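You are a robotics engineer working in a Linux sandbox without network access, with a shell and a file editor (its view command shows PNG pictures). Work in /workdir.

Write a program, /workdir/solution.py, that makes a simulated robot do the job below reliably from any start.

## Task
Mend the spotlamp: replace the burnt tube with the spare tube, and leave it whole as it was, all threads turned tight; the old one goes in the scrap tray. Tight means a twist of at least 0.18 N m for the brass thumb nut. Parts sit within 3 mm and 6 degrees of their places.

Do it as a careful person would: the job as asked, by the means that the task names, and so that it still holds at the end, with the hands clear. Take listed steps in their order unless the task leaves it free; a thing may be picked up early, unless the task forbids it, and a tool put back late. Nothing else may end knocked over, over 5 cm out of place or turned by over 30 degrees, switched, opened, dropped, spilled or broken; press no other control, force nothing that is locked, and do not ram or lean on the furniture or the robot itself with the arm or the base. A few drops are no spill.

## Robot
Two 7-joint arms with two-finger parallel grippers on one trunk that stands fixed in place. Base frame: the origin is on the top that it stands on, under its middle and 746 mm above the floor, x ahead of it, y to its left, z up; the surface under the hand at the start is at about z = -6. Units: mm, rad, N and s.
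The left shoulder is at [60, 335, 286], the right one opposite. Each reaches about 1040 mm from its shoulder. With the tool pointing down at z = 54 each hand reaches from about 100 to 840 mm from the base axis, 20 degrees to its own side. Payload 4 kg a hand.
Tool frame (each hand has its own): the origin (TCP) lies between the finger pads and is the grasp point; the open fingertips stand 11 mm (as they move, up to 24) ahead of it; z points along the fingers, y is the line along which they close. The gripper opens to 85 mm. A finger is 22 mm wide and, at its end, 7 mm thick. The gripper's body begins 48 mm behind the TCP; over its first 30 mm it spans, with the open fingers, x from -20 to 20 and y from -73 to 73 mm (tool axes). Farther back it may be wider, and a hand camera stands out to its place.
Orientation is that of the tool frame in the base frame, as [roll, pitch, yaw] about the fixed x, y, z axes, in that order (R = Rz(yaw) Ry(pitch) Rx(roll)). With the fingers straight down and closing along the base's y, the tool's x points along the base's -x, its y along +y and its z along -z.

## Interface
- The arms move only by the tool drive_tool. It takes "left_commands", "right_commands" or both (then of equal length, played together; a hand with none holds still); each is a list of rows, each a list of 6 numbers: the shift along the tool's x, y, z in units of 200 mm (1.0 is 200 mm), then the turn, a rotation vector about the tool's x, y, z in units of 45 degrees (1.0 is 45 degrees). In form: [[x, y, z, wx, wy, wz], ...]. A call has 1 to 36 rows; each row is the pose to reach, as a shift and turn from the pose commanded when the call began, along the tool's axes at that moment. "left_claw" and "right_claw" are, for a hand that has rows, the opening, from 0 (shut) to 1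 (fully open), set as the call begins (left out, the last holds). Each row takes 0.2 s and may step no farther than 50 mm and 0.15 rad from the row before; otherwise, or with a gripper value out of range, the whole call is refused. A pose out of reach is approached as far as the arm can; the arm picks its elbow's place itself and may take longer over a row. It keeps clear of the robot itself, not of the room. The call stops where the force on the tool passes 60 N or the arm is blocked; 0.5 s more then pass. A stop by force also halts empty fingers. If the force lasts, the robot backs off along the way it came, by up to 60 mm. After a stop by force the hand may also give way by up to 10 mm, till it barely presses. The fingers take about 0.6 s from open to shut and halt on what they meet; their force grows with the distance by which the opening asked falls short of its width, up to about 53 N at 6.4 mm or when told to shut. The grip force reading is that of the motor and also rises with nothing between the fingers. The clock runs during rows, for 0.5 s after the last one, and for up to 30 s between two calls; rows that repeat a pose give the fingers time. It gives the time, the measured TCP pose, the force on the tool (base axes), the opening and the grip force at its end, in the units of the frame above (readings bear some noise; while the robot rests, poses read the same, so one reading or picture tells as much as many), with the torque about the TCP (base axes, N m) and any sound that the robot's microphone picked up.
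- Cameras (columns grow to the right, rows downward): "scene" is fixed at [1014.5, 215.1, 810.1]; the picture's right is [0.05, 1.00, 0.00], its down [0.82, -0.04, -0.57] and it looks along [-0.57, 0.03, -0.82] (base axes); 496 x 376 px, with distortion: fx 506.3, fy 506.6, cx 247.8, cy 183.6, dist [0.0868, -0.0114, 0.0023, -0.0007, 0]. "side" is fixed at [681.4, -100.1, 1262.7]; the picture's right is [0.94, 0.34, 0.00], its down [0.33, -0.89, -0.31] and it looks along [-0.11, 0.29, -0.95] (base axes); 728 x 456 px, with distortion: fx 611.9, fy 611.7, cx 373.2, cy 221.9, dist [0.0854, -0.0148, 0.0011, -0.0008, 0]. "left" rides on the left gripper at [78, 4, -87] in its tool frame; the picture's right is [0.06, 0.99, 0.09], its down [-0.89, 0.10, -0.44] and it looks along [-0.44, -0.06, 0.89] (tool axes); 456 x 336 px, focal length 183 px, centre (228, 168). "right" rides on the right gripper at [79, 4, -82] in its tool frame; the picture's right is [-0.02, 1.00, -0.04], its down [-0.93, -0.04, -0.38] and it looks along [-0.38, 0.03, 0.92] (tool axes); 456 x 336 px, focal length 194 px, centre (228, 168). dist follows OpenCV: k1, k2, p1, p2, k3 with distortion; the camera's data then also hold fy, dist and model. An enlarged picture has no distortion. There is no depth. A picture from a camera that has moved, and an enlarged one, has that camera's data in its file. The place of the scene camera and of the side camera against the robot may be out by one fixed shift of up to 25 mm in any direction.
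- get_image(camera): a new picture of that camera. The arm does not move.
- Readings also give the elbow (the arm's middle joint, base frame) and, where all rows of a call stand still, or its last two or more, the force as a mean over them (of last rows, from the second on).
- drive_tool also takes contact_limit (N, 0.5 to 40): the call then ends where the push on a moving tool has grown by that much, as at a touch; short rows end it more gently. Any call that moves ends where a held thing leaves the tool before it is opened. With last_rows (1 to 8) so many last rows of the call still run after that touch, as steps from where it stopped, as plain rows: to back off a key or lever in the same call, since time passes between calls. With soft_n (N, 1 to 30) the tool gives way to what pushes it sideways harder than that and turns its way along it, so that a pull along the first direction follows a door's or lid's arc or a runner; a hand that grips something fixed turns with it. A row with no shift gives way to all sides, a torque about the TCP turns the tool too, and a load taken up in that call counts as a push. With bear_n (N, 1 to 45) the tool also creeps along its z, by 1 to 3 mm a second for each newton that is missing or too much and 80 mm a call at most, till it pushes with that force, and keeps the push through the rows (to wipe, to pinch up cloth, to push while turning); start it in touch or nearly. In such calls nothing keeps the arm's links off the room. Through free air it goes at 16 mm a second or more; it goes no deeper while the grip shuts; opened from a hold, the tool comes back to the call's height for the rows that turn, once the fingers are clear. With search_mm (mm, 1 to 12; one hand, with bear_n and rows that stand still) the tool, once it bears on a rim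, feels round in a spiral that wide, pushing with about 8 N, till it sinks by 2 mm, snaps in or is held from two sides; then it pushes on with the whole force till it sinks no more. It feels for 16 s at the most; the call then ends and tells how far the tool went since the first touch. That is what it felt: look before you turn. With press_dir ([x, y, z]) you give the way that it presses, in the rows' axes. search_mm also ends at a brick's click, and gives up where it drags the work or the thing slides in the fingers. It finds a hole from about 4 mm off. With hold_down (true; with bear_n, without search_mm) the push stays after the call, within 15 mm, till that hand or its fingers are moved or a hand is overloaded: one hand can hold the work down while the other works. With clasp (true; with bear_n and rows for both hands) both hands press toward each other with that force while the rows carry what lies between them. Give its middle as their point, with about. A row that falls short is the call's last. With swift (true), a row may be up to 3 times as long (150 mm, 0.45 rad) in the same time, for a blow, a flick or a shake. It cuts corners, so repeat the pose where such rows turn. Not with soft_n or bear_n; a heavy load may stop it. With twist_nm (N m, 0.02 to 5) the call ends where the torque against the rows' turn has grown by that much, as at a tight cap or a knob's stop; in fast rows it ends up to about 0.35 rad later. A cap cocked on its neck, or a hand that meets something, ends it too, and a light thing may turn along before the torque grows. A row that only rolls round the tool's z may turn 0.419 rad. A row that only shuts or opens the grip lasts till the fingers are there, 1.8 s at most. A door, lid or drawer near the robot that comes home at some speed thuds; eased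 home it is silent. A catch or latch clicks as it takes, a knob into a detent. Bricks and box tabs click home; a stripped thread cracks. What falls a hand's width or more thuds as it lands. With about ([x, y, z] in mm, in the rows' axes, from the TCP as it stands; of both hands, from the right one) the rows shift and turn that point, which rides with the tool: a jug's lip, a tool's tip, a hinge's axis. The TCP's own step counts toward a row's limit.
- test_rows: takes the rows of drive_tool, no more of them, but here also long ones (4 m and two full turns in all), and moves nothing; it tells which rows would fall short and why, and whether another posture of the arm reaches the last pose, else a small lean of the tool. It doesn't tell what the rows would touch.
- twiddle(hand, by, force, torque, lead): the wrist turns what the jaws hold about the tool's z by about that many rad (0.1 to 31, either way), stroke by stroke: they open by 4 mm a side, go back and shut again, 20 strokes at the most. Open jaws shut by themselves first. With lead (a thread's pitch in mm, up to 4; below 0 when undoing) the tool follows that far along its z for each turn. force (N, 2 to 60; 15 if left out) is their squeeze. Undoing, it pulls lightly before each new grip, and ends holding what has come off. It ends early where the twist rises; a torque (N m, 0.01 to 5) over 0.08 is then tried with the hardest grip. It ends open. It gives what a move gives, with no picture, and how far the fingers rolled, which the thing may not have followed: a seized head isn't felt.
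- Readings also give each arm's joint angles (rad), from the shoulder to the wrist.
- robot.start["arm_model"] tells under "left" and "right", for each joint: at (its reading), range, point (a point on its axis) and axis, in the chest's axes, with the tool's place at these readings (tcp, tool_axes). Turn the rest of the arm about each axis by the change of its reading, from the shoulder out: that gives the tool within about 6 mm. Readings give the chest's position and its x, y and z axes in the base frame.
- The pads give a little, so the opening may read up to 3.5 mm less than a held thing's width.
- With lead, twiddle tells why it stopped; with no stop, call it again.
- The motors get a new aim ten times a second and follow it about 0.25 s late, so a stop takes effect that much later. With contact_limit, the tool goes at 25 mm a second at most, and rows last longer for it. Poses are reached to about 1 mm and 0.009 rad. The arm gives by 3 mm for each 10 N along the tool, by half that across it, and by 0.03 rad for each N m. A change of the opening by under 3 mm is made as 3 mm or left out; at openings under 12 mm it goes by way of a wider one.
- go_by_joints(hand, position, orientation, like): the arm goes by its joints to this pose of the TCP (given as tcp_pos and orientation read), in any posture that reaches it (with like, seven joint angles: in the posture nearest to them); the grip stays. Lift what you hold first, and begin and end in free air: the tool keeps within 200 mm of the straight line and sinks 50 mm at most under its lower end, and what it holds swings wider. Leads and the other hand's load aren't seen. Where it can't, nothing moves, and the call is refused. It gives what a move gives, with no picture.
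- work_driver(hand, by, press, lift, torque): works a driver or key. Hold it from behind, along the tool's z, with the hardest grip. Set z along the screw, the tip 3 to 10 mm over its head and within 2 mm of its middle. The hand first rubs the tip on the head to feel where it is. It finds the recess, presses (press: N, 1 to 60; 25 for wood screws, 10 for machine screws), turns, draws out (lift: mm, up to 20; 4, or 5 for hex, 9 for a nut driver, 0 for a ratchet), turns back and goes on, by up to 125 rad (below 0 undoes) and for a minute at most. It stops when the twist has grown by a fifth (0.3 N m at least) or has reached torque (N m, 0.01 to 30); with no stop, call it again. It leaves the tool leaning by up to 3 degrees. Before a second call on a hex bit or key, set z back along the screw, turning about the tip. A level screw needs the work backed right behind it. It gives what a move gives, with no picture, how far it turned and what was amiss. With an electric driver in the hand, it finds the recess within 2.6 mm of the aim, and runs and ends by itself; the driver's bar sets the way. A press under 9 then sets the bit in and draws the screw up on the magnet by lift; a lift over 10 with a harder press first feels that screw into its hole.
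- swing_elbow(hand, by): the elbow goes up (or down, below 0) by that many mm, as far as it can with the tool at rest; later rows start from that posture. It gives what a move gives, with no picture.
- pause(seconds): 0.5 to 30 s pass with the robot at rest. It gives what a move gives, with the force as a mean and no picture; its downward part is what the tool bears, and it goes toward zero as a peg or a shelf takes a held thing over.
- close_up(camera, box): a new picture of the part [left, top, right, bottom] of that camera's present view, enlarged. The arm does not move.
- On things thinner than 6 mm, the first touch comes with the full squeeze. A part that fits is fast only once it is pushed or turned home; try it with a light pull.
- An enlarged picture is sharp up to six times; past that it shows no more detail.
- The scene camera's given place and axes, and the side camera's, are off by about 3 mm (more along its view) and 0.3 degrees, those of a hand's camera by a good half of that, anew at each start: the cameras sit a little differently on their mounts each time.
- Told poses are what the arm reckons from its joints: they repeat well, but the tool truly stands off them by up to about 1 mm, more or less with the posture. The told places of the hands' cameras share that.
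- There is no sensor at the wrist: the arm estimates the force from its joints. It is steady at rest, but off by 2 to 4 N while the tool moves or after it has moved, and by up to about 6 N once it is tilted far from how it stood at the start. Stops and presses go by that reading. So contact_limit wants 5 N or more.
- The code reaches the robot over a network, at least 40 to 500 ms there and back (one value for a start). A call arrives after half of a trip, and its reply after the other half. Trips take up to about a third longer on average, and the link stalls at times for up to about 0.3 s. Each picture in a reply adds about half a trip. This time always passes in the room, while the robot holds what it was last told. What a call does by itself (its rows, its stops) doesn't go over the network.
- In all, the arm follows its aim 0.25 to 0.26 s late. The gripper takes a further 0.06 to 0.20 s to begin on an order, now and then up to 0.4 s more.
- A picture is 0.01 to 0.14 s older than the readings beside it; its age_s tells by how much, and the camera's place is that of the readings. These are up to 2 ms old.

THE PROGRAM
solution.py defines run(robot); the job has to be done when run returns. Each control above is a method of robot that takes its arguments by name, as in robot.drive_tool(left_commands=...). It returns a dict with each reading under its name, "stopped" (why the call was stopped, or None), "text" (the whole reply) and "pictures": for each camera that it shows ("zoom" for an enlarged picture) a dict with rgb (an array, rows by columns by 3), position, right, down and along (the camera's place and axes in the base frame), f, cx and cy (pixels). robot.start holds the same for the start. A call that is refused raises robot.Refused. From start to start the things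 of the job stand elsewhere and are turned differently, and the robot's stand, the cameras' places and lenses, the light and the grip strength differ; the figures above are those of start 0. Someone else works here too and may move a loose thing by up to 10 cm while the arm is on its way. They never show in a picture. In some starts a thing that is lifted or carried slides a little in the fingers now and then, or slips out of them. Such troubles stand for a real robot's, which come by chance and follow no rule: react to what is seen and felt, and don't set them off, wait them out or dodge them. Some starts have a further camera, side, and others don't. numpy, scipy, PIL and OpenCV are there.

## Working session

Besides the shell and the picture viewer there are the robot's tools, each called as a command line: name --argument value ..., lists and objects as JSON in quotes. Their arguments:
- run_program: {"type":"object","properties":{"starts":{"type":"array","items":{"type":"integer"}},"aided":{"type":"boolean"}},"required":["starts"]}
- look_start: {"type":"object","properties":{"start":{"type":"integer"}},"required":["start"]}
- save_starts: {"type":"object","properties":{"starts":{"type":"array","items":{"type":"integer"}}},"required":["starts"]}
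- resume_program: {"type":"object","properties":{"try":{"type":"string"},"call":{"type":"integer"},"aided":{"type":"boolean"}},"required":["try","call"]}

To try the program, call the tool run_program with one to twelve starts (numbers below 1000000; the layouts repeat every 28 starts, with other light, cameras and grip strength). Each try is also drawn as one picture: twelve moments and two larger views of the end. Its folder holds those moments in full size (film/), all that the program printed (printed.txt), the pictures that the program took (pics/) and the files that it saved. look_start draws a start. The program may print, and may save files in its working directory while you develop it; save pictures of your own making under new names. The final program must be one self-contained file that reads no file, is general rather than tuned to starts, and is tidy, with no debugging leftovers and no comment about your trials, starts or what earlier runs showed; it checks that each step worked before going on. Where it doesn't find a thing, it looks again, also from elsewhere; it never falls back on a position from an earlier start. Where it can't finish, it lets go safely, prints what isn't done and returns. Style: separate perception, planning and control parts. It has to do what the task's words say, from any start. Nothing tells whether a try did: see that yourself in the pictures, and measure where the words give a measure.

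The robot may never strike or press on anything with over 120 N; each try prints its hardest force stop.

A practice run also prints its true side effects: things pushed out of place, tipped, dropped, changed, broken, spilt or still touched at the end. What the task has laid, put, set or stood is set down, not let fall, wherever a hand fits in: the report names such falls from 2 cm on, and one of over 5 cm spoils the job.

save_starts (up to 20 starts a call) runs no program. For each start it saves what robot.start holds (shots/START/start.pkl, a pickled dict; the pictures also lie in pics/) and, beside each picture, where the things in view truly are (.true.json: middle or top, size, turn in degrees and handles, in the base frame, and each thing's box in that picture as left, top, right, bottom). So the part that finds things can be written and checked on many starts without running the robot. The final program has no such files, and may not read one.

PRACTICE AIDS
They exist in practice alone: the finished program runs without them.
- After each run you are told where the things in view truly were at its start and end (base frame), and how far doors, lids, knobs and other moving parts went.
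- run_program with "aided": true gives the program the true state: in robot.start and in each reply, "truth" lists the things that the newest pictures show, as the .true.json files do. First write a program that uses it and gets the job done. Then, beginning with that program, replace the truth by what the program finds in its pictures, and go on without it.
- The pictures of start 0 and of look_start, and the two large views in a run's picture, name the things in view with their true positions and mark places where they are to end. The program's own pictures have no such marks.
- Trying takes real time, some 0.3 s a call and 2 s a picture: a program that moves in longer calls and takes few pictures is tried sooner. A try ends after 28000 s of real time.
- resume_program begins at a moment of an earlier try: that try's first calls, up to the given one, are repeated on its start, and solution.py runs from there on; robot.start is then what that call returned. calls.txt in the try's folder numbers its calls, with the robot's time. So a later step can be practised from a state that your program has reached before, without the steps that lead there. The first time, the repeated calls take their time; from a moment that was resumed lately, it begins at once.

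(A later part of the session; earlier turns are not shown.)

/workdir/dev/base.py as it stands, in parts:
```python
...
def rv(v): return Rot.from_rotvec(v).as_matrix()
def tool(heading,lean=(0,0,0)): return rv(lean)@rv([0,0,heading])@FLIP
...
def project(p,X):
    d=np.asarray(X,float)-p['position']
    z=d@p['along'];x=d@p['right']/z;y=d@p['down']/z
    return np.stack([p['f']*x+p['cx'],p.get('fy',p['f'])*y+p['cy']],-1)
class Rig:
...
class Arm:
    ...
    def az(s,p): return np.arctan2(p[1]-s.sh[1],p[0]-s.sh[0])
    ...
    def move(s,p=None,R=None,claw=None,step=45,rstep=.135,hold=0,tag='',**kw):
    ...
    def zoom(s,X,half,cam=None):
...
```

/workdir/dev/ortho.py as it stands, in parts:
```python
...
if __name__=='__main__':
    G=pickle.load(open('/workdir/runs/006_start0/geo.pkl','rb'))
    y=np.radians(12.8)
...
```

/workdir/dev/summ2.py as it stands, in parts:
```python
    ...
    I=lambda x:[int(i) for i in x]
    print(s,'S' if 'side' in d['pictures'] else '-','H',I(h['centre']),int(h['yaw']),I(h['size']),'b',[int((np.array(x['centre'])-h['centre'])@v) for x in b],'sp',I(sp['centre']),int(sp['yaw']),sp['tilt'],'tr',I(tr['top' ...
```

View /workdir/view/a.png

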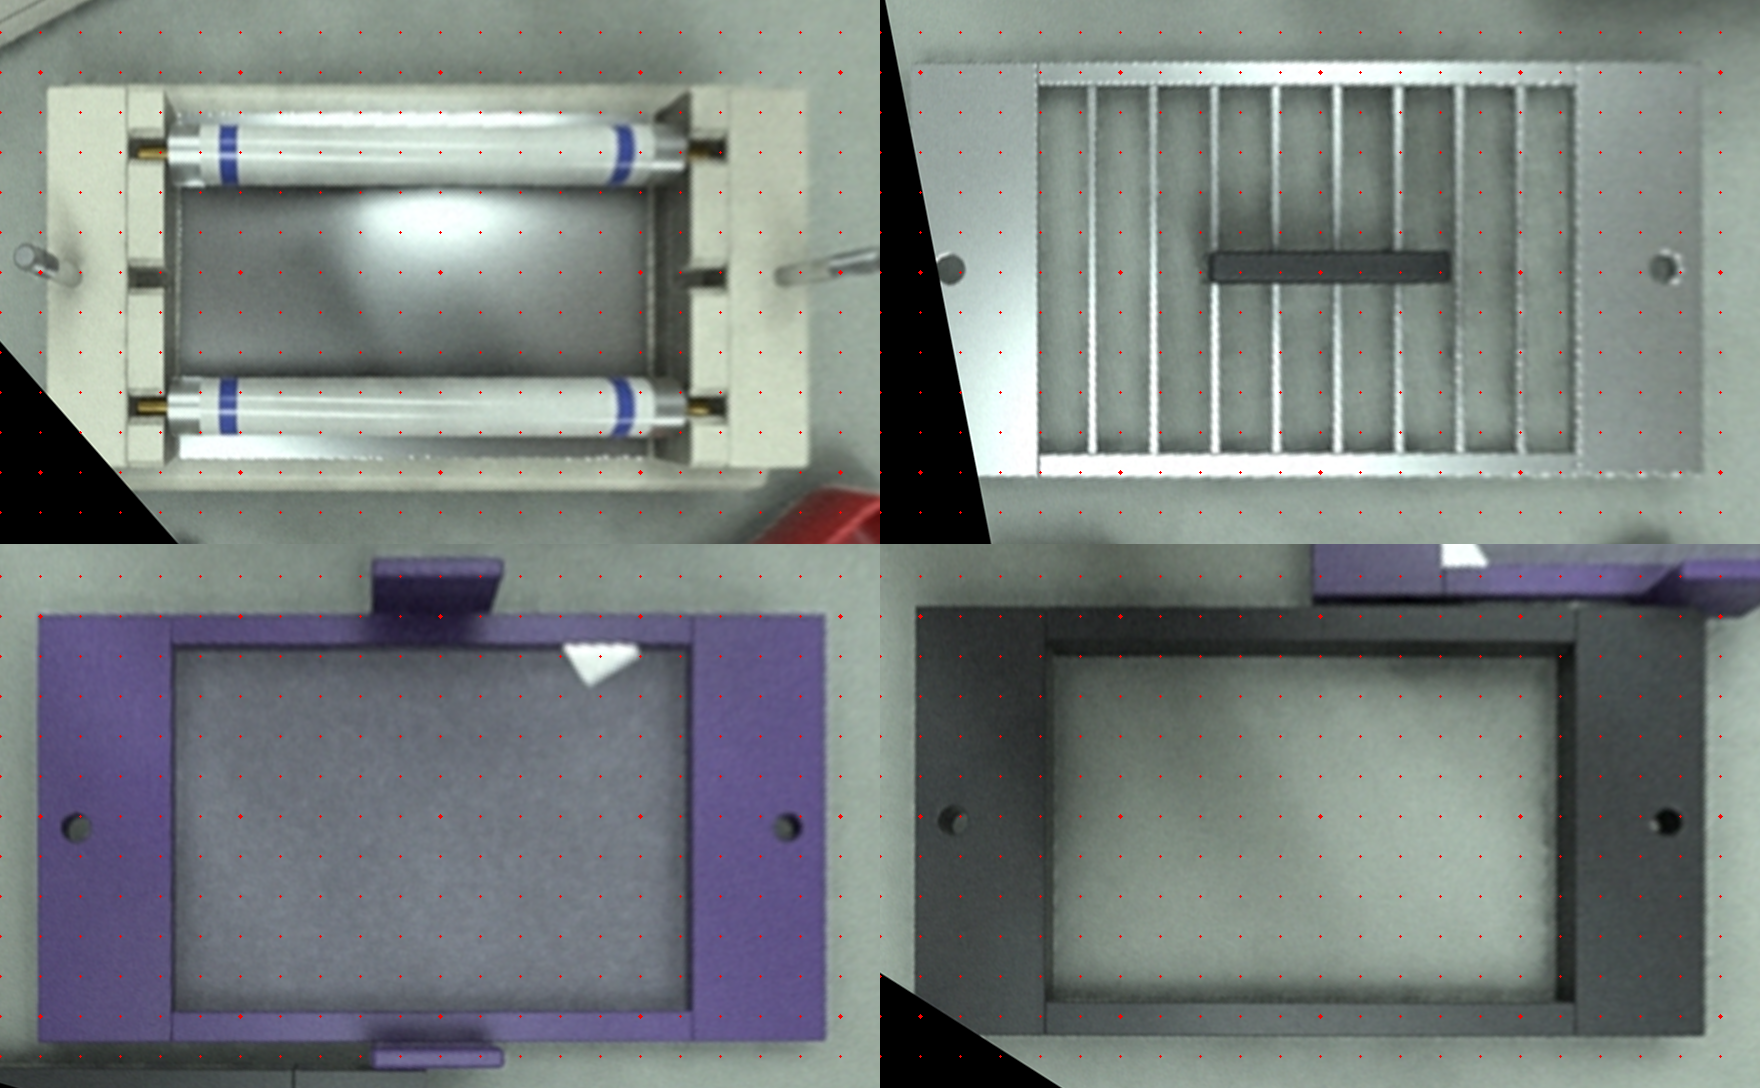

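```bash
cd /workdir && mkdir -p src && cat > src/a_geometry.py <<'E'
"""Mend the spotlamp: open it, swap the burnt tube for the spare and close it again.

Perception fits edge models of the parts to the hand camera's pictures, planning chooses the arm,
the grips and the places to lay parts aside, and control carries the steps out and checks them.
Lengths are in mm, angles in rad.
"""
from dataclasses import dataclass, replace
from itertools import combinations, product

import cv2
import numpy as np
from scipy import ndimage
from scipy.spatial.transform import Rotation

# ======================================================================================
# Geometry
# ======================================================================================

EX, EY, UP = np.eye(3)
norm = np.linalg.norm


class Trouble(Exception):
    """A step could not be done."""


def vec(*values):
    return np.array(values, float)


def unit(v):
    return v / np.maximum(norm(v, axis=-1, keepdims=True), 1e-9)


def wrap(angle, period=2 * np.pi):
    return (angle + period / 2) % period - period / 2


def turn(rotvec):
    return Rotation.from_rotvec(rotvec).as_matrix()


def turn_of(matrix):
    return Rotation.from_matrix(matrix).as_rotvec()


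def bearing(v):
    return np.arctan2(v[1], v[0])


def towards(angle):
    return vec(np.cos(angle), np.sin(angle), 0)


def at_height(point, z):
    return vec(point[0], point[1], z)


def apart(a, b):
    """Distance as seen from above."""
    return norm(a[:2] - b[:2])


@dataclass
class Pose:
    p: np.ndarray
    R: np.ndarray

    def __call__(self, points):
        return np.asarray(points, float) @ self.R.T + self.p

    def __mul__(self, other):
        return Pose(self(other.p), self.R @ other.R)

    def inverse(self):
        return Pose(-self.R.T @ self.p, self.R.T)

    def shifted(self, by):
        return Pose(self.p + by, self.R)

    def turned(self, rotvec, about):
        R = turn(rotvec)
        return Pose(about + R @ (self.p - about), R @ self.R)

    def half_turned(self):
        """The same place, turned end for end."""
        return Pose(self.p, self.R @ np.diag([-1., -1., 1.]))

    def facing(self, direction):
        """Of the two ways round, the one whose x axis lies nearer to the direction."""
        return self if self.R[:, 0] @ direction >= 0 else self.half_turned()

    @property
    def yaw(self):
        return bearing(self.R[:, 0])

    @property
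    def tilt(self):
        return np.arccos(np.clip(self.R[2, 2], -1, 1))


def level(point, yaw):
    return Pose(np.array(point, float), turn(UP * yaw))


def tool_axes(heading, lean=(0., 0., 0.)):
    """Fingers down with the tool's x (the camera's side) along the heading, then leant."""
    return turn(lean) @ turn(UP * heading) @ np.diag([1., -1., -1.])


def heading_and_lean(R):
    axis = np.cross(-UP, R[:, 2])
    lean = unit(axis) * np.arctan2(norm(axis), -R[2, 2])
    return bearing(turn(-lean) @ R[:, 0]), lean


def tip_ahead(opening):
    """How far the fingertips stand ahead of the TCP: they swing on links as the grip opens."""
    return np.interp(opening, (0, 20, 40, 60, 85), (24, 23.7, 22, 18.5, 11))


E
cat > src/b_vision.py <<'E'
# ======================================================================================
# Perception: cameras and the fitting of edge models
# ======================================================================================

def blocked(points, eye, boxes):
    """Which points an axis-aligned box hides from the eye."""
    hidden = np.zeros(len(points), bool)
    way = eye - points
    way = np.where(np.abs(way) < 1e-6, 1e-6, way)
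    for low, high in boxes:
        a, b = (low - points) / way, (high - points) / way
        enter, leave = np.minimum(a, b).max(1), np.maximum(a, b).min(1)
        hidden |= (enter < leave) & (leave > 0) & (enter < 1)
    return hidden


def hand_boxes(opening):
    """Fingers, links and body of the gripper in the tool frame, a little oversize."""
    half, tip = opening / 2, tip_ahead(opening)
    boxes = [(vec(-40, -45, -150), vec(40, 45, -46))]
    for inner, outer, width, front, back in ((half - 1.5, half + 10, 13, tip + 2, -30),
                                             (half - 1.5, half + 19, 11, tip - 3, -30),
                                             (half - 4, half + 30, 19, tip - 28, -40),
                                             (0, half + 48, 22, tip - 42, -90)):
        boxes.append((vec(-width, inner, back), vec(width, outer, front)))
        boxes.append((vec(-width, -outer, back), vec(width, -inner, front)))
    return boxes


class View:
    """A picture with its camera. `mount` is the camera's error: a shift and a turn in its axes."""

    def __init__(self, picture, mount=None, tool=None, opening=85.):
        self.rgb = np.asarray(picture["rgb"])
        self.size = vec(*self.rgb.shape[1::-1])
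        self.told_eye = np.array(picture["position"], float)
        axes = np.column_stack([picture["right"], picture["down"], picture["along"]])
        self.told_axes = Rotation.from_matrix(axes).as_matrix()
        self.focal = vec(picture["f"], picture.get("fy", picture["f"]))
        self.centre = vec(picture["cx"], picture["cy"]) - 0.5
        dist = picture.get("dist")
        self.radial = (0., 0.) if dist is None else tuple(dist[:2])
        self.tool, self.opening = tool, opening
        self.smooth = cv2.GaussianBlur(self.rgb.astype(np.float32), (0, 0), 0.7)
        self.remount(np.zeros(6) if mount is None else mount)

    def remount(self, mount):
        self.mount = mount
        self.eye = self.told_eye + self.told_axes @ mount[:3]
        self.axes = self.told_axes @ turn(mount[3:])

    def _bulge(self, xy):
        r2 = np.minimum((xy ** 2).sum(-1, keepdims=True), 2.)
        return 1 + self.radial[0] * r2 + self.radial[1] * r2 ** 2

    def project(self, points):
        local = (np.asarray(points, float) - self.eye) @ self.axes
        xy = local[..., :2] / np.maximum(local[..., 2:], 1e-3)
        return xy * self._bulge(xy) * self.focal + self.centre

    def ray(self, pixel):
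        xy = seen = (np.asarray(pixel, float) - self.centre) / self.focal
        for _ in range(4):
            xy = seen / self._bulge(xy)
        return unit(np.concatenate([xy, np.ones_like(xy[..., :1])], -1) @ self.axes.T)

    def on_plane(self, pixel, z):
        ray = self.ray(pixel)
        return self.eye + ray * (z - self.eye[2]) / np.minimum(ray[..., 2:], -1e-3)

    def pixels_per_mm(self, points):
        return self.focal[0] / np.maximum((points - self.eye) @ self.axes[:, 2], 1.)

    def shows(self, points, border=3):
        pixels = self.project(points)
        shown = ((pixels > border) & (pixels < self.size - 1 - border)).all(-1)
        if self.tool is not None:
            local = self.tool.inverse()
            shown[shown] = ~blocked(local(points[shown]), local(self.eye), hand_boxes(self.opening))
        return shown

    def colours(self, pixels):
        flat = np.clip(pixels.reshape(-1, 2), -1e4, 1e4).astype(np.float32)
        grid = np.resize(flat, (len(flat) // 512 + 1, 512, 2))
        values = cv2.remap(self.smooth, grid, None, cv2.INTER_LINEAR, borderMode=cv2.BORDER_REPLICATE)
        return values.reshape(-1, 3)[:len(flat)].reshape(pixels.shape[:-1] + (3,))


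class Shape:
    """The edges of a part in its own frame, at nominal size."""

    def __init__(self):
        self.edges, self.rods, self.solids = [], [], []

    def _add(self, points, tangents, face, other_face, crease):
        rows = np.broadcast_arrays(points, tangents, face, other_face, float(crease))
        self.edges.append(np.stack(rows, 1))

    def line(self, a, b, face=UP, other_face=UP, crease=True):
        """An edge between two faces; unless a crease, it counts only where it is the outline."""
        a, b = vec(*a), vec(*b)
        count = max(2, int(norm(b - a) / 2.5))
        shares = (np.arange(count)[:, None] + 1) / (count + 1)
        self._add(a + shares * (b - a), unit(b - a), face, other_face, crease)

    def walls(self, low, high, inward=False, foot=True, crease=False):
        """The edges of an upright box or, inward, of a window."""
        corners = [(low[0], low[1]), (high[0], low[1]), (high[0], high[1]), (low[0], high[1])]
        for a, b, out in zip(corners, corners[1:] + corners[:1], (-EY, EX, EY, -EX)):
            out = -out if inward else out
            self.line((*a, high[2]), (*b, high[2]), UP, out, crease)
            if foot:
                self.line((*a, low[2]), (*b, low[2]), -UP, out, False)

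    def ring(self, centre, radius, axis=UP, count=24, face=None, other_face=None, crease=True):
        """A round edge; a face given as +1 or -1 is the wall that looks outward or inward."""
        angles = np.arange(count)[:, None] * 2 * np.pi / count
        out = np.cos(angles) * EY + np.sin(angles) * np.cross(axis, EY)
        faces = [axis if f is None else out * f if np.isscalar(f) else f for f in (face, other_face)]
        self._add(vec(*centre) + radius * out, np.cross(axis, out), *faces, crease)

    def rod(self, a, b, radius, count):
        self.rods.append((np.linspace(a, b, count), unit(vec(*b) - vec(*a)), radius))

    def solid(self, a, b):
        self.solids.append((np.minimum(a, b) + 0.2, np.maximum(a, b) - 0.2))

    def outline(self, eye):
        """Points on the edges that show from the eye, their tangents and their edges' numbers."""
        points, tangents, face, other, crease = np.concatenate(self.edges).transpose(1, 0, 2)
        numbers = np.repeat(np.arange(len(self.edges)), [len(edge) for edge in self.edges])
        sight = unit(eye - points)
        one, two = (sight * face).sum(1), (sight * other).sum(1)
        shown = np.where(crease[:, 0] > 0, np.maximum(one, two) > 0.3, one * two < 0)
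        found = [(points[shown], tangents[shown], numbers[shown])]
        for number, (core, along, radius) in enumerate(self.rods, len(self.edges)):
            aside = radius * unit(np.cross(along, eye - core))
            for edge in (core + aside, core - aside):
                found.append((edge, np.broadcast_to(along, core.shape), np.full(len(core), number)))
        points, tangents, numbers = (np.concatenate(column) for column in zip(*found))
        free = ~blocked(points, eye, self.solids)
        return points[free], tangents[free], numbers[free]


@dataclass
class Matches:
    """Model points of one view and the picture's edges that were found for them."""
    view: View
    local: np.ndarray
    normals: np.ndarray
    targets: np.ndarray
    weights: np.ndarray
    numbers: np.ndarray


def match_edges(shape, pose, scale, view, reach):
    """Seek the picture's edge across each model edge, up to `reach` mm to either side."""
    local, tangents, numbers = shape.outline(pose.inverse()(view.eye) / scale)
    shown = view.shows(pose(local * scale))
    if shown.sum() < 4:
        return None
    local, tangents, numbers = local[shown], tangents[shown], numbers[shown]
    points = pose(local * scale)
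    pixels = view.project(points)
    along = unit(view.project(points + 0.1 * tangents @ pose.R.T) - pixels)
    normals = along[:, ::-1] * (1, -1)
    span = np.clip(reach * view.pixels_per_mm(points), 1.5, 40)[:, None]
    steps = np.arange(-np.ceil(span.max()) - 1, np.ceil(span.max()) + 1.1, 0.5)
    lines = pixels[:, None] + steps[:, None] * normals[:, None]
    profile = np.mean([view.colours(lines + k * along[:, None]) for k in (-1.5, 0, 1.5)], 0)
    change = profile[:, 2:] - profile[:, :-2]
    grey = change.mean(2, keepdims=True)
    strength = np.hypot(grey[..., 0], 1.2 * norm(change - grey, axis=2))
    strength *= np.sqrt(150 / (profile[:, 1:-1].mean(2) + 30))
    before, here, after, steps = strength[:, :-2], strength[:, 1:-1], strength[:, 2:], steps[2:-2]
    peaks = (here >= before) & (here > after) & (np.abs(steps) <= span)
    best = (peaks * np.sqrt(here) * np.exp(-0.7 * (steps / span) ** 2)).argmax(1)
    pick = np.arange(len(best)), best
    bend = np.maximum(2 * here[pick] - before[pick] - after[pick], 1e-6)
    offsets = steps[best] + np.clip(0.25 * (after[pick] - before[pick]) / bend, -0.25, 0.25)
    weights = peaks[pick] * np.clip((here[pick] - 2.5) / 6, 0, 1)
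    return Matches(view, local, normals, pixels + offsets[:, None] * normals, weights, numbers)


def misses(found, pose, scale):
    """The matched points, how far (mm) each lies off its edge, and the way in which that grows."""
    view = found.view
    points = pose(found.local * scale)
    pixels = view.project(points)
    xy = (pixels - view.centre) / view.focal
    slope = np.column_stack([found.normals, -(found.normals * xy).sum(1)]) @ view.axes.T
    return points, ((pixels - found.targets) * found.normals).sum(1) / view.pixels_per_mm(points), slope


@dataclass
class Fit:
    pose: Pose
    scale: float
    support: float   # the share of the model's visible edges that the pictures bear out


LYING = (15, 15, 0.3, 1e-4, 1e-4, 0.2)
LOOSE = (15, 15, 8, 0.1, 0.1, 0.2)


def fit_shape(shape, pose, scale, views, play=LYING, reach=4., pivot=(0, 0, 0), stretch=1e-6, mount_play=None):
    """Move a shape until its edges lie on those of the pictures.

    `play` is how far it may be off along and about its own axes (through `pivot`), `stretch` how
    far its scale may. With `mount_play` the views' common camera error is solved for as well.
    """
    spread = np.r_[play, stretch, np.full(6, 1e-7) if mount_play is None else mount_play]
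    gone, support = np.zeros(13), 0.
    if mount_play is not None:
        gone[7:] = views[0].mount
    for width in np.r_[np.geomspace(reach, 0.8, 5), 0.8]:
        found = [match_edges(shape, pose, scale, view, width) for view in views]
        found = [f for f in found if f is not None]
        if not found:
            return Fit(pose, scale, 0.)
        for softness in (0.6 * width, 0.35 * width, 0.25 * width):
            hinge, rows, errors = pose(pivot), [], []
            for f in found:
                points, error, slope = misses(f, pose, scale)
                errors.append(error)
                rows.append(np.column_stack([
                    slope @ pose.R, np.cross(points - hinge, slope) @ pose.R, (slope @ pose.R * f.local).sum(1),
                    -slope @ f.view.axes, -np.cross(points - f.view.eye, slope) @ f.view.axes]))
            rows, errors = np.concatenate(rows) * spread, np.concatenate(errors)
            sure = np.concatenate([f.weights for f in found])
            weights = sure / (1 + (errors / softness) ** 2) / max(0.5, softness) ** 2
            step = -spread * np.linalg.solve(rows.T @ (rows * weights[:, None]) + np.eye(13),
                                             rows.T @ (weights * errors) + gone / spread)
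            gone += step
            pose = pose.turned(pose.R @ step[3:6], hinge).shifted(pose.R @ step[:3])
            scale += step[6]
            if mount_play is not None:
                for view in views:
                    view.remount(gone[7:].copy())
            support = np.mean((sure > 0.15) & (np.abs(errors) < 0.6))
    return Fit(pose, scale, support)


E
cat > src/c_shapes.py <<'E'
STUD_X, STUD_TOP, STUD_RADIUS, HOLE_RADIUS = 86.9, 81., 2.5, 3.5
PLATE_X = 96.3
def plate_shape(half_width, window, thickness, crease=False):
    shape = Shape()
    shape.walls((-PLATE_X, -half_width, 0), (PLATE_X, half_width, thickness), crease=crease)
    shape.walls((-window[0], -window[1], 0), (*window, thickness), inward=True, crease=crease)
    for s in (-1, 1):
        shape.ring((s * STUD_X, 0, thickness), HOLE_RADIUS)
        shape.solid((s * window[0], -half_width, 0), (s * PLATE_X, half_width, thickness))
        shape.solid((-PLATE_X, s * window[1], 0), (PLATE_X, s * half_width, thickness))
    return shape
def retainer_shape():
    return plate_shape(52.3, (64.7, 44), 11, True)
def screen_shape():
    shape = plate_shape(52, (63.5, 45), 5.5, True)
    for low, high in ((52, 57), (-57, -52)):
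        shape.walls((-15, low, 0), (15, high, 22), foot=False)
        shape.solid((-15, low, 0), (15, high, 22))
    return shape
def grille_shape():
    shape = plate_shape(50.5, (66, 45), 4, True)
    shape.walls((-26, -3.5, 21), (26, 3.5, 28))
    shape.solid((-26, -3.5, 21), (26, 3.5, 28))
    for x in np.linspace(-52.3, 52.3, 8):
        shape.rod((x, -42, 2), (x, 42, 2), 1.2, 12)
    return shape
def housing_shape():
    shape = Shape()
    for s in (-1, 1):
        low, high = sorted((s * 64.2, s * 92.7))
        shape.walls((low, -46, 24), (high, 46, 49), foot=False, crease=True)
        shape.solid((low, -46, 24), (high, 46, 49))
        shape.rod((s * STUD_X, 0, 55), (s * STUD_X, 0, 79), STUD_RADIUS, 12)
        shape.ring((s * STUD_X, 0, 80.3), STUD_RADIUS, other_face=1, crease=False)
        shape.rod((-54, s*31.5, 39.5), (54, s*31.5, 39.5), 7.4, 30)
        for x in (-50.3,-46,46,50.3): shape.ring((x,s*31.5,39.5),7.4,EX,face=1,other_face=1)
    shape.walls((-98,-56,0),(98,56,24))
    return shape
def tube_shape():
    shape=Shape()
    shape.rod((-54,0,0),(54,0,0),7.4,30)
    for s in (-1,1):
        for x in (46,50.3,55): shape.ring((s*x,0,0),7.4,EX,face=1,other_face=1)
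        shape.ring((s*63,0,0),7.4,EX,face=s*EX,other_face=1,crease=False)
        shape.rod((s*65,0,0),(s*71,0,0),1.6,4)
    return shape
E
cat > dev/lib.py <<'E'
import glob,json,pickle,sys,time
for _f in sorted(glob.glob('/workdir/src/*.py')): exec(compile(open(_f).read(),_f,'exec'))
np.set_printoptions(precision=2,suppress=True,linewidth=200)
def load(f):
    j=json.load(open(f.replace('.png','.json')));p={k:(np.array(v) if isinstance(v,list) else v) for k,v in j.items()};p['rgb']=cv2.imread(f)[:,:,::-1].copy();return p
def overlay(shape,pose,scale,view,k=2):
    im=cv2.resize(view.rgb[:,:,::-1],None,fx=k,fy=k,interpolation=cv2.INTER_CUBIC)
    m=match_edges(shape,pose,scale,view,.8)
    if m is None:return im
    pts,e,_=misses(m,pose,scale)
    for q,w,x in zip(view.project(pts),m.weights,e):
        cv2.circle(im,tuple(int(round(((a+.5)*k-.5)*16)) for a in q),16,(0,255,0) if w>.15 and abs(x)<.3 else (0,255,255) if w>.15 and abs(x)<.6 else (0,0,255),-1,cv2.LINE_AA,4)
    return im
def sheet(ims,cols,out='/workdir/view/a.png',sc=1):
    h=max(i.shape[0] for i in ims);w=max(i.shape[1] for i in ims);rows=(len(ims)+cols-1)//cols
    M=np.zeros((rows*h,cols*w,3),np.uint8)
    for k,i in enumerate(ims):
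        r,c=divmod(k,cols);M[r*h:r*h+i.shape[0],c*w:c*w+i.shape[1]]=i if i.ndim==3 else i[...,None]
    if sc!=1:M=cv2.resize(M,None,fx=sc,fy=sc,interpolation=cv2.INTER_AREA)
    cv2.imwrite(out,M)
def edge_report(shape,items,width=1.2):
    """items: (pose,scale,views). per-edge 3D shift (and radius change) that the pictures ask for"""
    D={}
    for pose,scale,views in items:
        for v in views:
            m=match_edges(shape,pose,scale,v,width)
            if m is None:continue
            p,e,s=misses(m,pose,scale)
            for n in set(m.numbers):
                k=m.numbers==n;D.setdefault(n,[]).append(np.c_[s[k]@pose.R,e[k],m.weights[k],m.local[k]])
    for n in sorted(D):
        A=np.concatenate(D[n])
        if n<len(shape.edges): c=shape.edges[n][:,0].mean(0);t=shape.edges[n][:,1].mean(0);rnd=norm(t)<.5;out=unit(A[:,5:]-c)
        else: c=shape.rods[n-len(shape.edges)][0].mean(0);t=shape.rods[n-len(shape.edges)][1];rnd=True;d=A[:,5:]-c;out=unit(d-np.outer(d@t,t))
        J=np.c_[A[:,:3],(A[:,:3]*out).sum(1)*rnd];x=np.zeros(4)
        for _ in range(8):
            r=A[:,3]+J@x;w=A[:,4]/(1+(r/.25)**2);x=-np.linalg.solve(J.T@(J*w[:,None])+.01*w.sum()*np.eye(4)*.3+1e-6*np.eye(4),J.T@(w*A[:,3]))
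        print(' ',n,np.round(c,1),'o' if rnd else '-','d',np.round(x if rnd else x[:3],2),'mad %.2f w %.2f n %d'%(np.median(abs(r)),A[:,4].mean(),len(A)))
E
cat > dev/geo.py <<'E'
exec(open('/workdir/dev/lib.py').read())
a=View(load('runs/005_start0/pics/194_left.png')) if 0 else None
G=pickle.load(open('/workdir/runs/006_start0/geo.pkl','rb'))
y=np.radians(12.8)
MP=(2,2,4,.004,.004,.004)
for name,shape,pose in [('retainer',retainer_shape(),level([230,-110,-5.7],y)),('screen',screen_shape(),level([301,20,-5.7],y)),('grille',grille_shape(),level([331,160,-5.7],y)),('housing',housing_shape(),level([456.4,319,-5.7],y)),('spare',tube_shape(),level([665,380,1.7],np.radians(-56)))]:
    V=[View(p,vec(0,0,3,0,0,0),Pose(t,R)) for n,p,t,R in G if n==name];t0=time.time()
    f=fit_shape(shape,pose,1,V,play=(15,15,.01,1e-4,1e-4,.2),stretch=.05,mount_play=MP)
    print(name,f.pose.p,np.degrees(f.pose.yaw),f.scale,f.support,V[0].mount[:3],np.degrees(V[0].mount[3:]),time.time()-t0)
    if name in sys.argv: edge_report(shape,[(f.pose,f.scale,V)]);sheet([overlay(shape,f.pose,f.scale,v) for v in V],2)
E
python3 dev/geo.py retainer screen; ls runs/005_start0/pics | grep -E "^(19[6-9]|20[01]).*png"
```

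```text
retainer [ 229.69 -109.83   -5.7 ] 12.457146234293253 1.0250324895310179 0.8450762257931603 [-1.08  1.49  1.01] [-0.22 -0.02  0.03] 0.10726356506347656
  0 [  0.  -52.3  11. ] - d [ 0.   -0.06 -0.52] mad 0.13 w 1.00 n 291
  2 [96.3  0.  11. ] - d [ 0.06 -0.   -0.39] mad 0.11 w 1.00 n 141
  4 [-0.  52.3 11. ] - d [-0.   -0.01 -0.05] mad 0.13 w 0.89 n 288
  6 [-96.3  -0.   11. ] - d [-0.14  0.   -0.52] mad 0.06 w 1.00 n 139
  8 [  0. -44.  11.] - d [ 0.   -0.55 -1.19] mad 0.09 w 0.95 n 204
  9 [  0. -44.   0.] - d [-0.   -0.14  0.52] mad 0.12 w 0.85 n 204
  10 [64.7  0.  11. ] - d [ 0.66  0.   -1.43] mad 0.11 w 1.00 n 140
  11 [64.7  0.   0. ] - d [-0.23 -0.    1.23] mad 0.12 w 0.94 n 140
  12 [-0. 44. 11.] - d [-0.   -0.23  0.92] mad 0.15 w 0.86 n 204
  13 [-0. 44.  0.] - d [0.   0.36 0.44] mad 0.16 w 0.85 n 204
  14 [-64.7   0.   11. ] - d [-0.56 -0.   -1.46] mad 0.26 w 0.70 n 140
  15 [-64.7   0.    0. ] - d [ 0.05 -0.    0.91] mad 0.08 w 0.97 n 140
  16 [-86.9  -0.   11. ] o d [-0.34 -0.03 -0.1  -0.23] mad 0.33 w 0.92 n 96
  17 [86.9 -0.  11. ] o d [ 0.23  0.04 -1.01  0.05] mad 0.24 w 0.99 n 96
screen [300.7   19.47  -5.7 ] 12.773523029828796 1.0295535080903095 0.8905942542306179 [-1.    2.61  0.9 ] [ 0.04 -0.02  0.06] 0.10333013534545898
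  0 [  0.  -52.    5.5] - d [0.   0.06 0.45] mad 0.15 w 0.99 n 300
  2 [96.3 -0.   5.5] - d [-0.27 -0.   -0.36] mad 0.18 w 1.00 n 139
  4 [-0.  52.   5.5] - d [-0.    0.13 -0.32] mad 0.06 w 0.94 n 301
  6 [-96.3   0.    5.5] - d [ 0.14 -0.   -0.53] mad 0.06 w 1.00 n 125
  8 [  0.  -45.    5.5] - d [-0.   -0.09 -0.15] mad 0.07 w 1.00 n 200
  9 [  0. -45.   0.] - d [ 0.   -0.39 -0.48] mad 0.19 w 0.95 n 200
  10 [63.5 -0.   5.5] - d [ 0.18  0.   -0.16] mad 0.17 w 1.00 n 144
  11 [63.5 -0.   0. ] - d [-0.24 -0.    1.44] mad 0.17 w 0.94 n 144
  12 [-0.  45.   5.5] - d [-0.   -0.   -0.08] mad 0.17 w 0.94 n 200
  13 [-0. 45.  0.] - d [-0.    0.3  -0.21] mad 0.15 w 0.97 n 200
  14 [-63.5   0.    5.5] - d [-0.02  0.    0.11] mad 0.06 w 1.00 n 144
  15 [-63.5   0.    0. ] - d [0.07 0.   1.18] mad 0.08 w 1.00 n 144
  16 [-86.9  -0.    5.5] o d [ 0.63  0.02  0.4  -0.18] mad 0.20 w 1.00 n 88
  17 [86.9 -0.   5.5] o d [-0.23 -0.01 -0.23 -0.12] mad 0.21 w 1.00 n 96
  19 [15.  54.5 22. ] - d [-0.52  0.    0.71] mad 0.04 w 1.00 n 4
  20 [-0. 57. 22.] - d [-0.   -0.33 -0.28] mad 0.05 w 1.00 n 48
  21 [-15.   54.5  22. ] - d [ 0.17 -0.   -1.58] mad 0.08 w 1.00 n 6
  22 [  0. -57.  22.] - d [ 0.    0.34 -0.06] mad 0.14 w 0.92 n 48
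  23 [ 15.  -54.5  22. ] - d [-0.61 -0.    1.35] mad 0.07 w 1.00 n 4
  25 [-15.  -54.5  22. ] - d [0.8  0.   1.16] mad 0.07 w 1.00 n 6
grille [330.37 160.21  -5.7 ] 12.3460548134842 1.0129119309760306 0.7594254937163375 [-0.91  1.63  3.74] [-0.01  0.01  0.02] 0.13037824630737305
housing [456.02 318.96  -5.7 ] 12.735017020541447 1.0096171630797028 0.7313750532141337 [-1.28  2.62  4.35] [0.2  0.08 0.03] 0.09830784797668457
spare [665.16 379.87   1.7 ] -56.06987276835363 1.0410205993693347 0.8866666666666667 [-1.21  1.51  1.88] [-0.2   0.06  0.08] 0.041825294494628906
197_left.png
198_zoom.png
199_left.png
200_zoom.png
201_zoom.png
```

```bash
cd /workdir && cat > dev/pix.py <<'E'
exec(open('/workdir/dev/lib.py').read())
d='/workdir/runs/005_start0/pics/'
for a,b in (('197_left','198_zoom'),('199_left','200_zoom'),('199_left','201_zoom'),('228_left','229_zoom')):
    A,B=View(load(d+a+'.png')),View(load(d+b+'.png'))
    uv=np.stack(np.meshgrid(np.arange(456),np.arange(336)),-1)
    w=A.colours(A.project(B.eye+B.ray(uv)*100)).mean(2);k=B.focal[0]/A.focal[0]
    t=cv2.GaussianBlur(B.smooth.mean(2),(0,0),k*.8)
    M=np.eye(2,3,dtype=np.float32);cv2.findTransformECC(t,w,M,cv2.MOTION_AFFINE)
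    print(k,M@[228,168,1]-[228,168],(M[0,0]-1)*100,(M[1,1]-1)*100)
E
python3 dev/pix.py; grep -n drive runs/006_start0/calls.txt | tail -16 | head -6
cat dev/base.py > solution.py; cat >> solution.py <<'E'
def run(robot):
    rig=Rig(robot);L=Arm(rig,'left')
    c=np.array([456.4,319,-5.7]);z0=c[2]
    log=[]
    for name,q,z,yaw in [('housing',c,40,12.8),('grille',[331,160,0],0,12.8),('screen',[301,20,0],0,12.8),('retainer',[230,-110,0],0,12.8),('spare',[665,380,0],7,-56),('nut',[430,99,0],10,0),('burnt',[579,202,0],10,55)]:
        q=np.array(q,float);q[2]=z0+z;u=np.array([np.cos(np.radians(yaw)),np.sin(np.radians(yaw)),0])
        for hd,tilt in ((-2.2,.2),(-0.75,-.35),(0.75,.2),(2.2,.1)):
            R=tool(L.az(q)+hd)@rv([0,-tilt,0]);L.move(q-R[:,2]*100+R[:,0]*10,R,claw=85,hold=2,tag=None)
            for x in ([q] if name=='nut' else [q+u*50,q-u*50]):
                r=L.zoom(x,30 if name=='nut' else 65);log.append((name,r['pictures']['zoom'],L.p,L.R))
    pickle.dump(log,open('geo.pkl','wb'))
E
```

```text
1.4612868047982552 [ 0.64 -0.42] 0.1777649 0.10756254
2.7977099236641223 [-0.06  1.06] -0.020450354 0.28742552
2.7977099236641223 [-0.77 -0.03] -1.3540208 -0.3460467
4.200654307524537 [-1.53  1.54] -0.1191318 -0.4791379
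304:304 588.6 s drive_tool
307:307 591.9 s drive_tool
310:310 595.4 s drive_tool
313:313 598.8 s drive_tool
316:316 603.2 s drive_tool
317:317 607.8 s drive_tool
```

resume_program --try "runs/006_start0" --call 313 --aided true

```text
start 0: the program ran to its end; ended at 767 s after 141 calls; force stops 0; side effects: none; picture: runs/007_start0/film.png
truly, at the start (base frame, mm): lamp housing middle [456.0, 319.0, 35.0], turned 13.0 degrees; tube middle [463.0, 288.0, 34.0], turned 13.0 degrees; spare tube middle [665.0, 380.0, 2.0], turned -56.0 degrees; tube middle [449.0, 350.0, 34.0], turned 13.0 degrees; tube retainer middle [456.0, 319.0, 48.0], turned 13.0 degrees; filter screen middle [456.0, 319.0, 65.0], turned 13.0 degrees; safety grille middle [456.0, 319.0, 74.0], turned 13.0 degrees; brass thumb nut middle [372.0, 300.0, 73.0], turned -147.0 degrees; brass thumb nut middle [541.0, 338.0, 73.0], turned -134.0 degrees; burnt tube middle [456.0, 319.0, 34.0], turned 13.0 degrees; scrap top [579.0, 201.0, -2.0], turned 145.0 degrees; spotlamp leaflet middle [348.0, 508.0, 118.0], turned 41.0 degrees; scrap tray middle [579.0, 201.0, 8.0], turned 145.0 degrees
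truly, at the end (base frame, mm): lamp housing middle [456.0, 319.0, 35.0], turned 13.0 degrees; tube middle [464.0, 288.0, 34.0], turned 13.0 degrees; spare tube middle [665.0, 380.0, 2.0], turned -56.0 degrees; tube middle [449.0, 351.0, 34.0], turned 13.0 degrees; tube retainer middle [230.0, -110.0, 0.0], turned 13.0 degrees; filter screen middle [301.0, 20.0, 5.0], turned 13.0 degrees; safety grille middle [331.0, 160.0, 8.0], turned 12.0 degrees; brass thumb nut middle [430.0, 99.0, 2.0], turned 31.0 degrees; brass thumb nut middle [470.0, 60.0, 2.0], turned 41.0 degrees; burnt tube middle [579.0, 202.0, 5.0], turned 55.0 degrees; scrap top [579.0, 201.0, -2.0], turned 145.0 degrees; scrap tray middle [579.0, 201.0, 8.0], turned 145.0 degrees; tube rest middle [761.0, 355.0, 4.0], turned 9.0 degrees; spotlamp leaflet middle [348.0, 508.0, 118.0], turned 41.0 degrees
```

```bash
cd /workdir && cat runs/005_start0/pics/198_zoom.json; echo; cat runs/005_start0/pics/197_left.json; echo; cat > dev/pix.py <<'E'
exec(open('/workdir/dev/lib.py').read())
d='/workdir/runs/005_start0/pics/'
import os
fs=sorted(f for f in os.listdir(d) if f.endswith('.png'));A=None;rows=[]
for f in fs:
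    if 'left' in f:A=View(load(d+f))
    if 'zoom' in f and A is not None:
        B=View(load(d+f))
        if norm(A.eye-B.eye)>.01 or norm(A.axes-B.axes)>1e-5:continue
        k=B.focal[0]/A.focal[0]
        uv=np.stack(np.meshgrid(np.arange(456),np.arange(336)),-1)
        B.smooth=cv2.GaussianBlur(B.smooth,(0,0),np.sqrt(k*k-1)*.9)
        m=B.project(A.eye+A.ray(uv)*100);w=B.colours(m).mean(2);ok=((m>12*k)&(m<B.size-12*k)).all(-1)
        a=A.smooth.mean(2);w=w*a[ok].mean()/w[ok].mean();a=a.clip(0,255).astype(np.uint8);w=w.clip(0,255).astype(np.uint8)
        p=cv2.goodFeaturesToTrack(a,100,.1,6,mask=ok.astype(np.uint8))
        if p is None or len(p)<8:continue
        q,st,_=cv2.calcOpticalFlowPyrLK(a,w,p,None,winSize=(11,11),maxLevel=0);p=p[:,0];e=q[:,0]-p
        J=np.c_[np.ones(len(p)),(p-p.mean(0))/100];x=np.linalg.lstsq(J,e,rcond=None)[0]
        print(f,'%.2f'%k,len(p),p.mean(0).round(),x.T.ravel(),np.median(abs(e-J@x)).round(2))
E
python3 dev/pix.py | head -16
```

```text
{"position": [460.6, 280.1, 249.9], "right": [-0.9545, -0.2841, -0.0909], "down": [-0.2945, 0.8479, 0.4409], "along": [-0.0482, 0.4476, -0.893], "f": 268.0, "cx": 213.4, "cy": 245.4, "age_s": 0.118}
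{"position": [460.4, 279.7, 250.0], "right": [-0.9546, -0.2837, -0.0906], "down": [-0.294, 0.8483, 0.4404], "along": [-0.0481, 0.447, -0.8933], "f": 183.4, "cx": 228.0, "cy": 168.0, "age_s": 0.097}
225_zoom.png 4.18 20 [235.  98.] [  0.55   3.1    1.37  -5.86 -25.1  -27.34] 1.91
```

```bash
cd /workdir && sed -i 's/005_start0/007_start0/' dev/pix.py && python3 dev/pix.py | head -8; python3 - <<'E'
import json,glob,numpy as np
fs=sorted(glob.glob('/workdir/runs/007_start0/pics/3[2-9]*.json'))
P=np.array([json.load(open(f))['position'] for f in fs]);print(np.linalg.norm(np.diff(P,axis=0),axis=1).round(1).tolist())
E
sed -i 's/006_start0/007_start0/; s/play=(15,15,.01,/play=(15,15,5,/' dev/geo.py; python3 dev/geo.py retainer
```

```text
[0.1, 0.0, 0.1, 126.7, 0.0, 0.1, 0.0, 134.2, 0.1, 0.1, 0.0, 153.1, 0.0, 0.1, 0.0, 351.1, 0.0, 0.0, 0.0, 125.0, 0.1, 0.1, 0.1, 134.9, 0.0, 0.0, 0.0, 152.3, 0.1, 0.1, 0.0, 289.6, 0.1, 0.1, 0.0, 124.5, 0.0, 0.0, 0.0, 135.2, 0.1, 0.1]
retainer [ 229.68 -109.86   -6.26] 12.168731656114822 1.0287518714261485 0.948809100604337 [-1.14  1.24  0.76] [0.09 0.08 0.32] 0.1504654884338379
  0 [  0.  -52.3  11. ] - d [-0.   -0.01 -0.34] mad 0.05 w 1.00 n 339
  1 [  0.  -52.3   0. ] - d [-0.    0.05  0.01] mad 0.04 w 0.77 n 86
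  2 [96.3  0.  11. ] - d [ 0.08 -0.   -0.32] mad 0.08 w 0.94 n 95
  4 [-0.  52.3 11. ] - d [-0.    0.03 -0.39] mad 0.14 w 0.92 n 327
  5 [-0.  52.3  0. ] - d [ 0.   -0.42  1.65] mad 0.35 w 0.72 n 177
  6 [-96.3  -0.   11. ] - d [ 0.06 -0.   -0.12] mad 0.06 w 0.95 n 98
  7 [-96.3  -0.    0. ] - d [-0.04 -0.   -0.  ] mad 0.02 w 0.79 n 29
  8 [  0. -44.  11.] - d [-0.   -0.1  -0.03] mad 0.07 w 0.99 n 304
  9 [  0. -44.   0.] - d [-0.    0.59  1.42] mad 0.11 w 0.86 n 237
  10 [64.7  0.  11. ] - d [-0.1  -0.   -0.12] mad 0.09 w 0.97 n 153
  11 [64.7  0.   0. ] - d [-0.23 -0.    0.61] mad 0.04 w 0.99 n 74
  12 [-0. 44. 11.] - d [-0.    0.05 -0.22] mad 0.09 w 0.78 n 294
  13 [-0. 44.  0.] - d [0.   0.17 0.06] mad 0.04 w 0.98 n 155
  14 [-64.7   0.   11. ] - d [ 0.16  0.   -0.14] mad 0.09 w 0.90 n 149
  15 [-64.7   0.    0. ] - d [ 0.09 -0.    0.55] mad 0.03 w 1.00 n 128
  16 [-86.9  -0.   11. ] o d [-0.17 -0.01 -0.04 -0.12] mad 0.21 w 0.95 n 96
  17 [86.9 -0.  11. ] o d [ 0.15  0.   -0.13  0.17] mad 0.12 w 1.00 n 72
screen [300.66  19.47  -6.08] 12.70724871619655 1.0352250161456131 0.9444798978940651 [-1.19  1.18 -0.3 ] [0.04 0.04 0.15] 0.1553492546081543
grille [330.24 160.09  -5.7 ] 12.446227824489059 1.0279898632395237 0.7931390783219674 [-1.    1.24  0.23] [ 0.02  0.02 -0.08] 0.22230100631713867
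housing [455.91 318.98  -7.3 ] 12.89874715405738 1.0335346956689677 0.7568058076225045 [-0.41  4.72  0.89] [ 0.94 -0.14 -0.29] 0.15790367126464844
spare [665.2  379.94   1.48] -55.98492550141806 1.0404979444342088 0.9391812865497076 [-0.86  1.64  1.46] [ 0.1  -0.02 -0.05] 0.06383919715881348
```

```bash
cd /workdir && sed -i 's/>.01 or norm(A.axes-B.axes)>1e-5/>.2 or norm(A.axes-B.axes)>1e-3/' dev/pix.py && python3 dev/pix.py | tail -8; python3 - <<'E'
import re
s=open('/workdir/src/b_vision.py').read()
s=s.replace('self.focal = vec(picture["f"]','self.told_focal = vec(picture["f"]')
s=s.replace('self.remount(np.zeros(6) if','self.remount(np.zeros(8) if')
s=s.replace("turn(mount[3:])\n","turn(mount[3:6])\n        self.focal = self.told_focal * (1 + mount[6])\n        if self.tool is not None: self.radial=(mount[7],0)\n")
s=s.replace('np.full(6, 1e-7)','np.full(8, 1e-7)').replace('np.zeros(13)','np.zeros(15)').replace('np.eye(13)','np.eye(15)')
s=s.replace("slope) @ f.view.axes]))","slope) @ f.view.axes, zoom, zoom*r2]))")
s=s.replace("                errors.append(error)\n","                errors.append(error)\n                loc=(points-f.view.eye)@f.view.axes;zoom=-(slope@f.view.axes[:,2])*loc[:,2];r2=(loc[:,:2]**2).sum(1)/loc[:,2]**2\n")
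open('/workdir/src/b_vision.py','w').write(s)
E
sed -i 's/^MP=.*/MP=(2,2,4,.004,.004,.004,float(sys.argv[1]),float(sys.argv[2]))/; s/vec(0,0,3,0,0,0)/vec(-1,1.3,0,0,0,0,0,0)/; s/np.degrees(V\[0\].mount\[3:\])/np.degrees(V[0].mount[3:6]),V[0].mount[6:]*100/;s/fit_shape(shape,pose,1,/fit_shape(shape,pose,1.025,/' dev/geo.py; python3 dev/geo.py .03 1e-6;  python3 dev/geo.py .03 .1
```

```text
449_zoom.png 2.59 8 [246. 117.] [ 0.09 -2.98  0.77 -0.02  1.2   1.39] 0.05
454_zoom.png 5.56 11 [238. 165.] [-0.24  0.15  2.63 -0.06  1.71  0.16] 0.26
467_zoom.png 2.58 13 [237. 212.] [ 0.07 -0.19 -0.09  0.13 -0.18 -0.34] 0.15
473_zoom.png 2.58 11 [192. 180.] [ 0.17 -0.25  0.26  0.05  0.84  1.34] 0.13
475_zoom.png 2.58 8 [263. 155.] [ 0.04 -1.03 -1.71  0.16  0.38 -0.75] 0.13
480_zoom.png 2.58 24 [250. 213.] [-0.38  1.2  -0.84 -0.21  0.29 -1.03] 0.34
483_zoom.png 2.58 11 [271. 143.] [-0.09 -0.15  0.97 -0.22  1.29  0.73] 0.29
485_zoom.png 2.58 12 [182. 184.] [-0.02 -0.45 -0.38 -0.11  0.66  2.18] 0.17
retainer [ 229.68 -109.87   -6.26] 12.17028072533934 1.0307928281740675 0.9490559315995725 [-1.14  1.27  0.24] [0.1  0.07 0.31] [ 0.06 -0.  ] 0.15775060653686523
screen [300.69  19.48  -6.22] 12.67478708328111 1.028026661959102 0.9471518987341773 [-1.06  0.81 -0.97] [-0.06  0.01  0.19] [ 1.18 -0.  ] 0.1653447151184082
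grille [330.25 160.09  -5.77] 12.447097290294344 1.0289558815816793 0.794044665012407 [-0.98  1.09 -0.75] [-0.02  0.01 -0.09] [0.44 0.  ] 0.2418360710144043
housing [455.92 318.97  -7.44] 12.920984395398849 1.0337105281188426 0.7602764641687887 [-0.36  4.71  0.41] [ 0.94 -0.15 -0.31] [ 0.28 -0.  ] 0.15982317924499512
spare [665.2  379.94   1.45] -55.97068247433618 1.0525171011985335 0.9344262295081968 [-0.95  1.71  1.86] [ 0.12 -0.02 -0.05] [-1.37  0.  ] 0.06989884376525879
retainer [ 229.66 -109.86   -6.23] 12.205745549760495 1.03343066767311 0.9451957295373665 [-1.03  1.12  0.38] [0.05 0.04 0.27] [-0.15 -0.83] 0.15066909790039062
screen [300.68  19.49  -6.03] 12.646570792295725 1.0348325700132288 0.9490022172949002 [-0.86  0.72 -0.93] [-0.11 -0.07  0.18] [ 0.65 -1.74] 0.17252349853515625
grille [330.24 160.08  -5.76] 12.440255933161005 1.0249945098845477 0.7927257697871462 [-1.05  1.07 -0.56] [-0.02  0.04 -0.07] [0.61 1.23] 0.2551562786102295
housing [456.07 318.9   -8.81] 13.176703838432935 1.0602252707434248 0.8025034770514604 [-0.3   1.14  3.8 ] [ 0.02 -0.22 -0.5 ] [-2.33 -8.08] 0.16684675216674805
spare [665.21 379.93   1.29] -56.01141435659252 1.05397110582334 0.9215456674473068 [-1.04  1.64  1.46] [ 0.12  0.01 -0.01] [-1.64  5.96] 0.06976079940795898
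```

```bash
cd /workdir && sed -i 's/^MP=.*/MP=None/; s/vec(-1,1.3,0,0,0,0,0,0)/vec(-1.07,1.24,0.3,.0007,.0007,.002,0,0)/' dev/geo.py; sed -i 's/for v in V\],2)/for v in V[:4]],2)/' dev/geo.py; python3 dev/geo.py housing | cut -c1-100
```

```text
retainer [ 229.73 -109.85   -6.01] 12.339631095030782 1.029958898285459 0.9448005698005698 [-1.07  1
screen [300.6   19.47  -6.06] 12.735730073449634 1.0322012248330124 0.9301365512861226 [-1.07  1.24 
grille [330.25 160.08  -5.81] 12.24845229850014 1.0281474291447743 0.7910725356478612 [-1.07  1.24  
housing [456.06 318.86  -6.94] 12.773416874634671 1.037559536657263 0.6512693935119888 [-1.07  1.24 
  0 [-78.5 -46.   49. ] - d [-0.    0.17 -1.14] mad 0.23 w 0.78 n 35
  1 [-64.2   0.   49. ] - d [ 0.04 -0.   -1.44] mad 0.18 w 0.72 n 154
  2 [-78.5  46.   49. ] - d [-0.    0.29 -1.44] mad 0.08 w 0.97 n 28
  3 [-92.7  -0.   49. ] - d [-0.39 -0.   -2.87] mad 0.19 w 0.73 n 103
  4 [-86.9  -0.   80.3] o d [ 0.43  0.37 -0.27 -0.27] mad 0.08 w 0.68 n 25
  5 [-50.3 -31.5  39.5] o d [-0.62 -0.4  -0.09 -0.51] mad 0.02 w 1.00 n 37
  6 [-46.  -31.5  39.5] o d [-0.55 -0.36 -0.02 -0.37] mad 0.04 w 1.00 n 44
  7 [ 46.  -31.5  39.5] o d [ 0.6  -0.55 -0.34 -0.37] mad 0.05 w 1.00 n 65
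  8 [ 50.3 -31.5  39.5] o d [ 0.62 -0.55 -0.28 -0.57] mad 0.06 w 0.98 n 62
  9 [ 78.5 -46.   49. ] - d [-0.   -0.18 -1.33] mad 0.06 w 0.89 n 37
  10 [92.7  0.  49. ] - d [-0.11 -0.   -1.65] mad 0.07 w 0.62 n 105
  11 [78.5 46.  49. ] - d [-0.   -0.05 -1.55] mad 0.16 w 0.83 n 36
  12 [64.2 -0.  49. ] - d [-0.04  0.   -1.63] mad 0.22 w 0.67 n 173
  13 [86.9 -0.  80.3] o d [-0.19 -0.06 -0.9  -0.1 ] mad 0.07 w 0.95 n 24
  14 [-50.3  31.5  39.5] o d [-0.48  0.67 -0.24 -0.46] mad 0.04 w 1.00 n 55
  15 [-46.   31.5  39.5] o d [-0.41  0.61 -0.12 -0.33] mad 0.03 w 0.97 n 59
  16 [46.  31.5 39.5] o d [ 0.74  0.43 -0.23 -0.46] mad 0.05 w 0.98 n 47
  17 [50.3 31.5 39.5] o d [ 0.78  0.5  -0.34 -0.55] mad 0.05 w 0.98 n 43
  18 [  0. -56.  24.] - d [-0.    0.57  0.79] mad 0.09 w 0.97 n 276
  19 [  0. -56.   0.] - d [-0.    0.94  0.07] mad 0.13 w 0.85 n 76
  20 [98.  0. 24.] - d [-1.2   0.    0.89] mad 0.25 w 0.65 n 10
  21 [98.  0.  0.] - d [-0.66 -0.    0.03] mad 0.03 w 1.00 n 25
  22 [-0. 56. 24.] - d [ 0.   -0.26  0.39] mad 0.16 w 0.96 n 259
  23 [-0. 56.  0.] - d [-0.   -0.04  0.01] mad 0.34 w 0.02 n 62
  24 [-98.   0.  24.] - d [ 0.42  0.   -0.27] mad 0.05 w 0.87 n 34
  26 [-86.9   0.   67. ] o d [ 0.63  0.24 -0.    0.16] mad 0.06 w 0.92 n 54
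  27 [  0.  -31.5  39.5] o d [ 0.   -0.42 -0.5  -0.03] mad 0.09 w 0.95 n 426
  28 [86.9  0.  67. ] o d [-0.4   0.06  0.    0.18] mad 0.05 w 0.97 n 59
  29 [ 0.  31.5 39.5] o d [ 0.    0.6  -0.63 -0.04] mad 0.11 w 0.97 n 422
spare [665.22 379.93   1.16] -56.1582989991597 1.0478817236127187 0.9345794392523364 [-1.07  1.24  0
```

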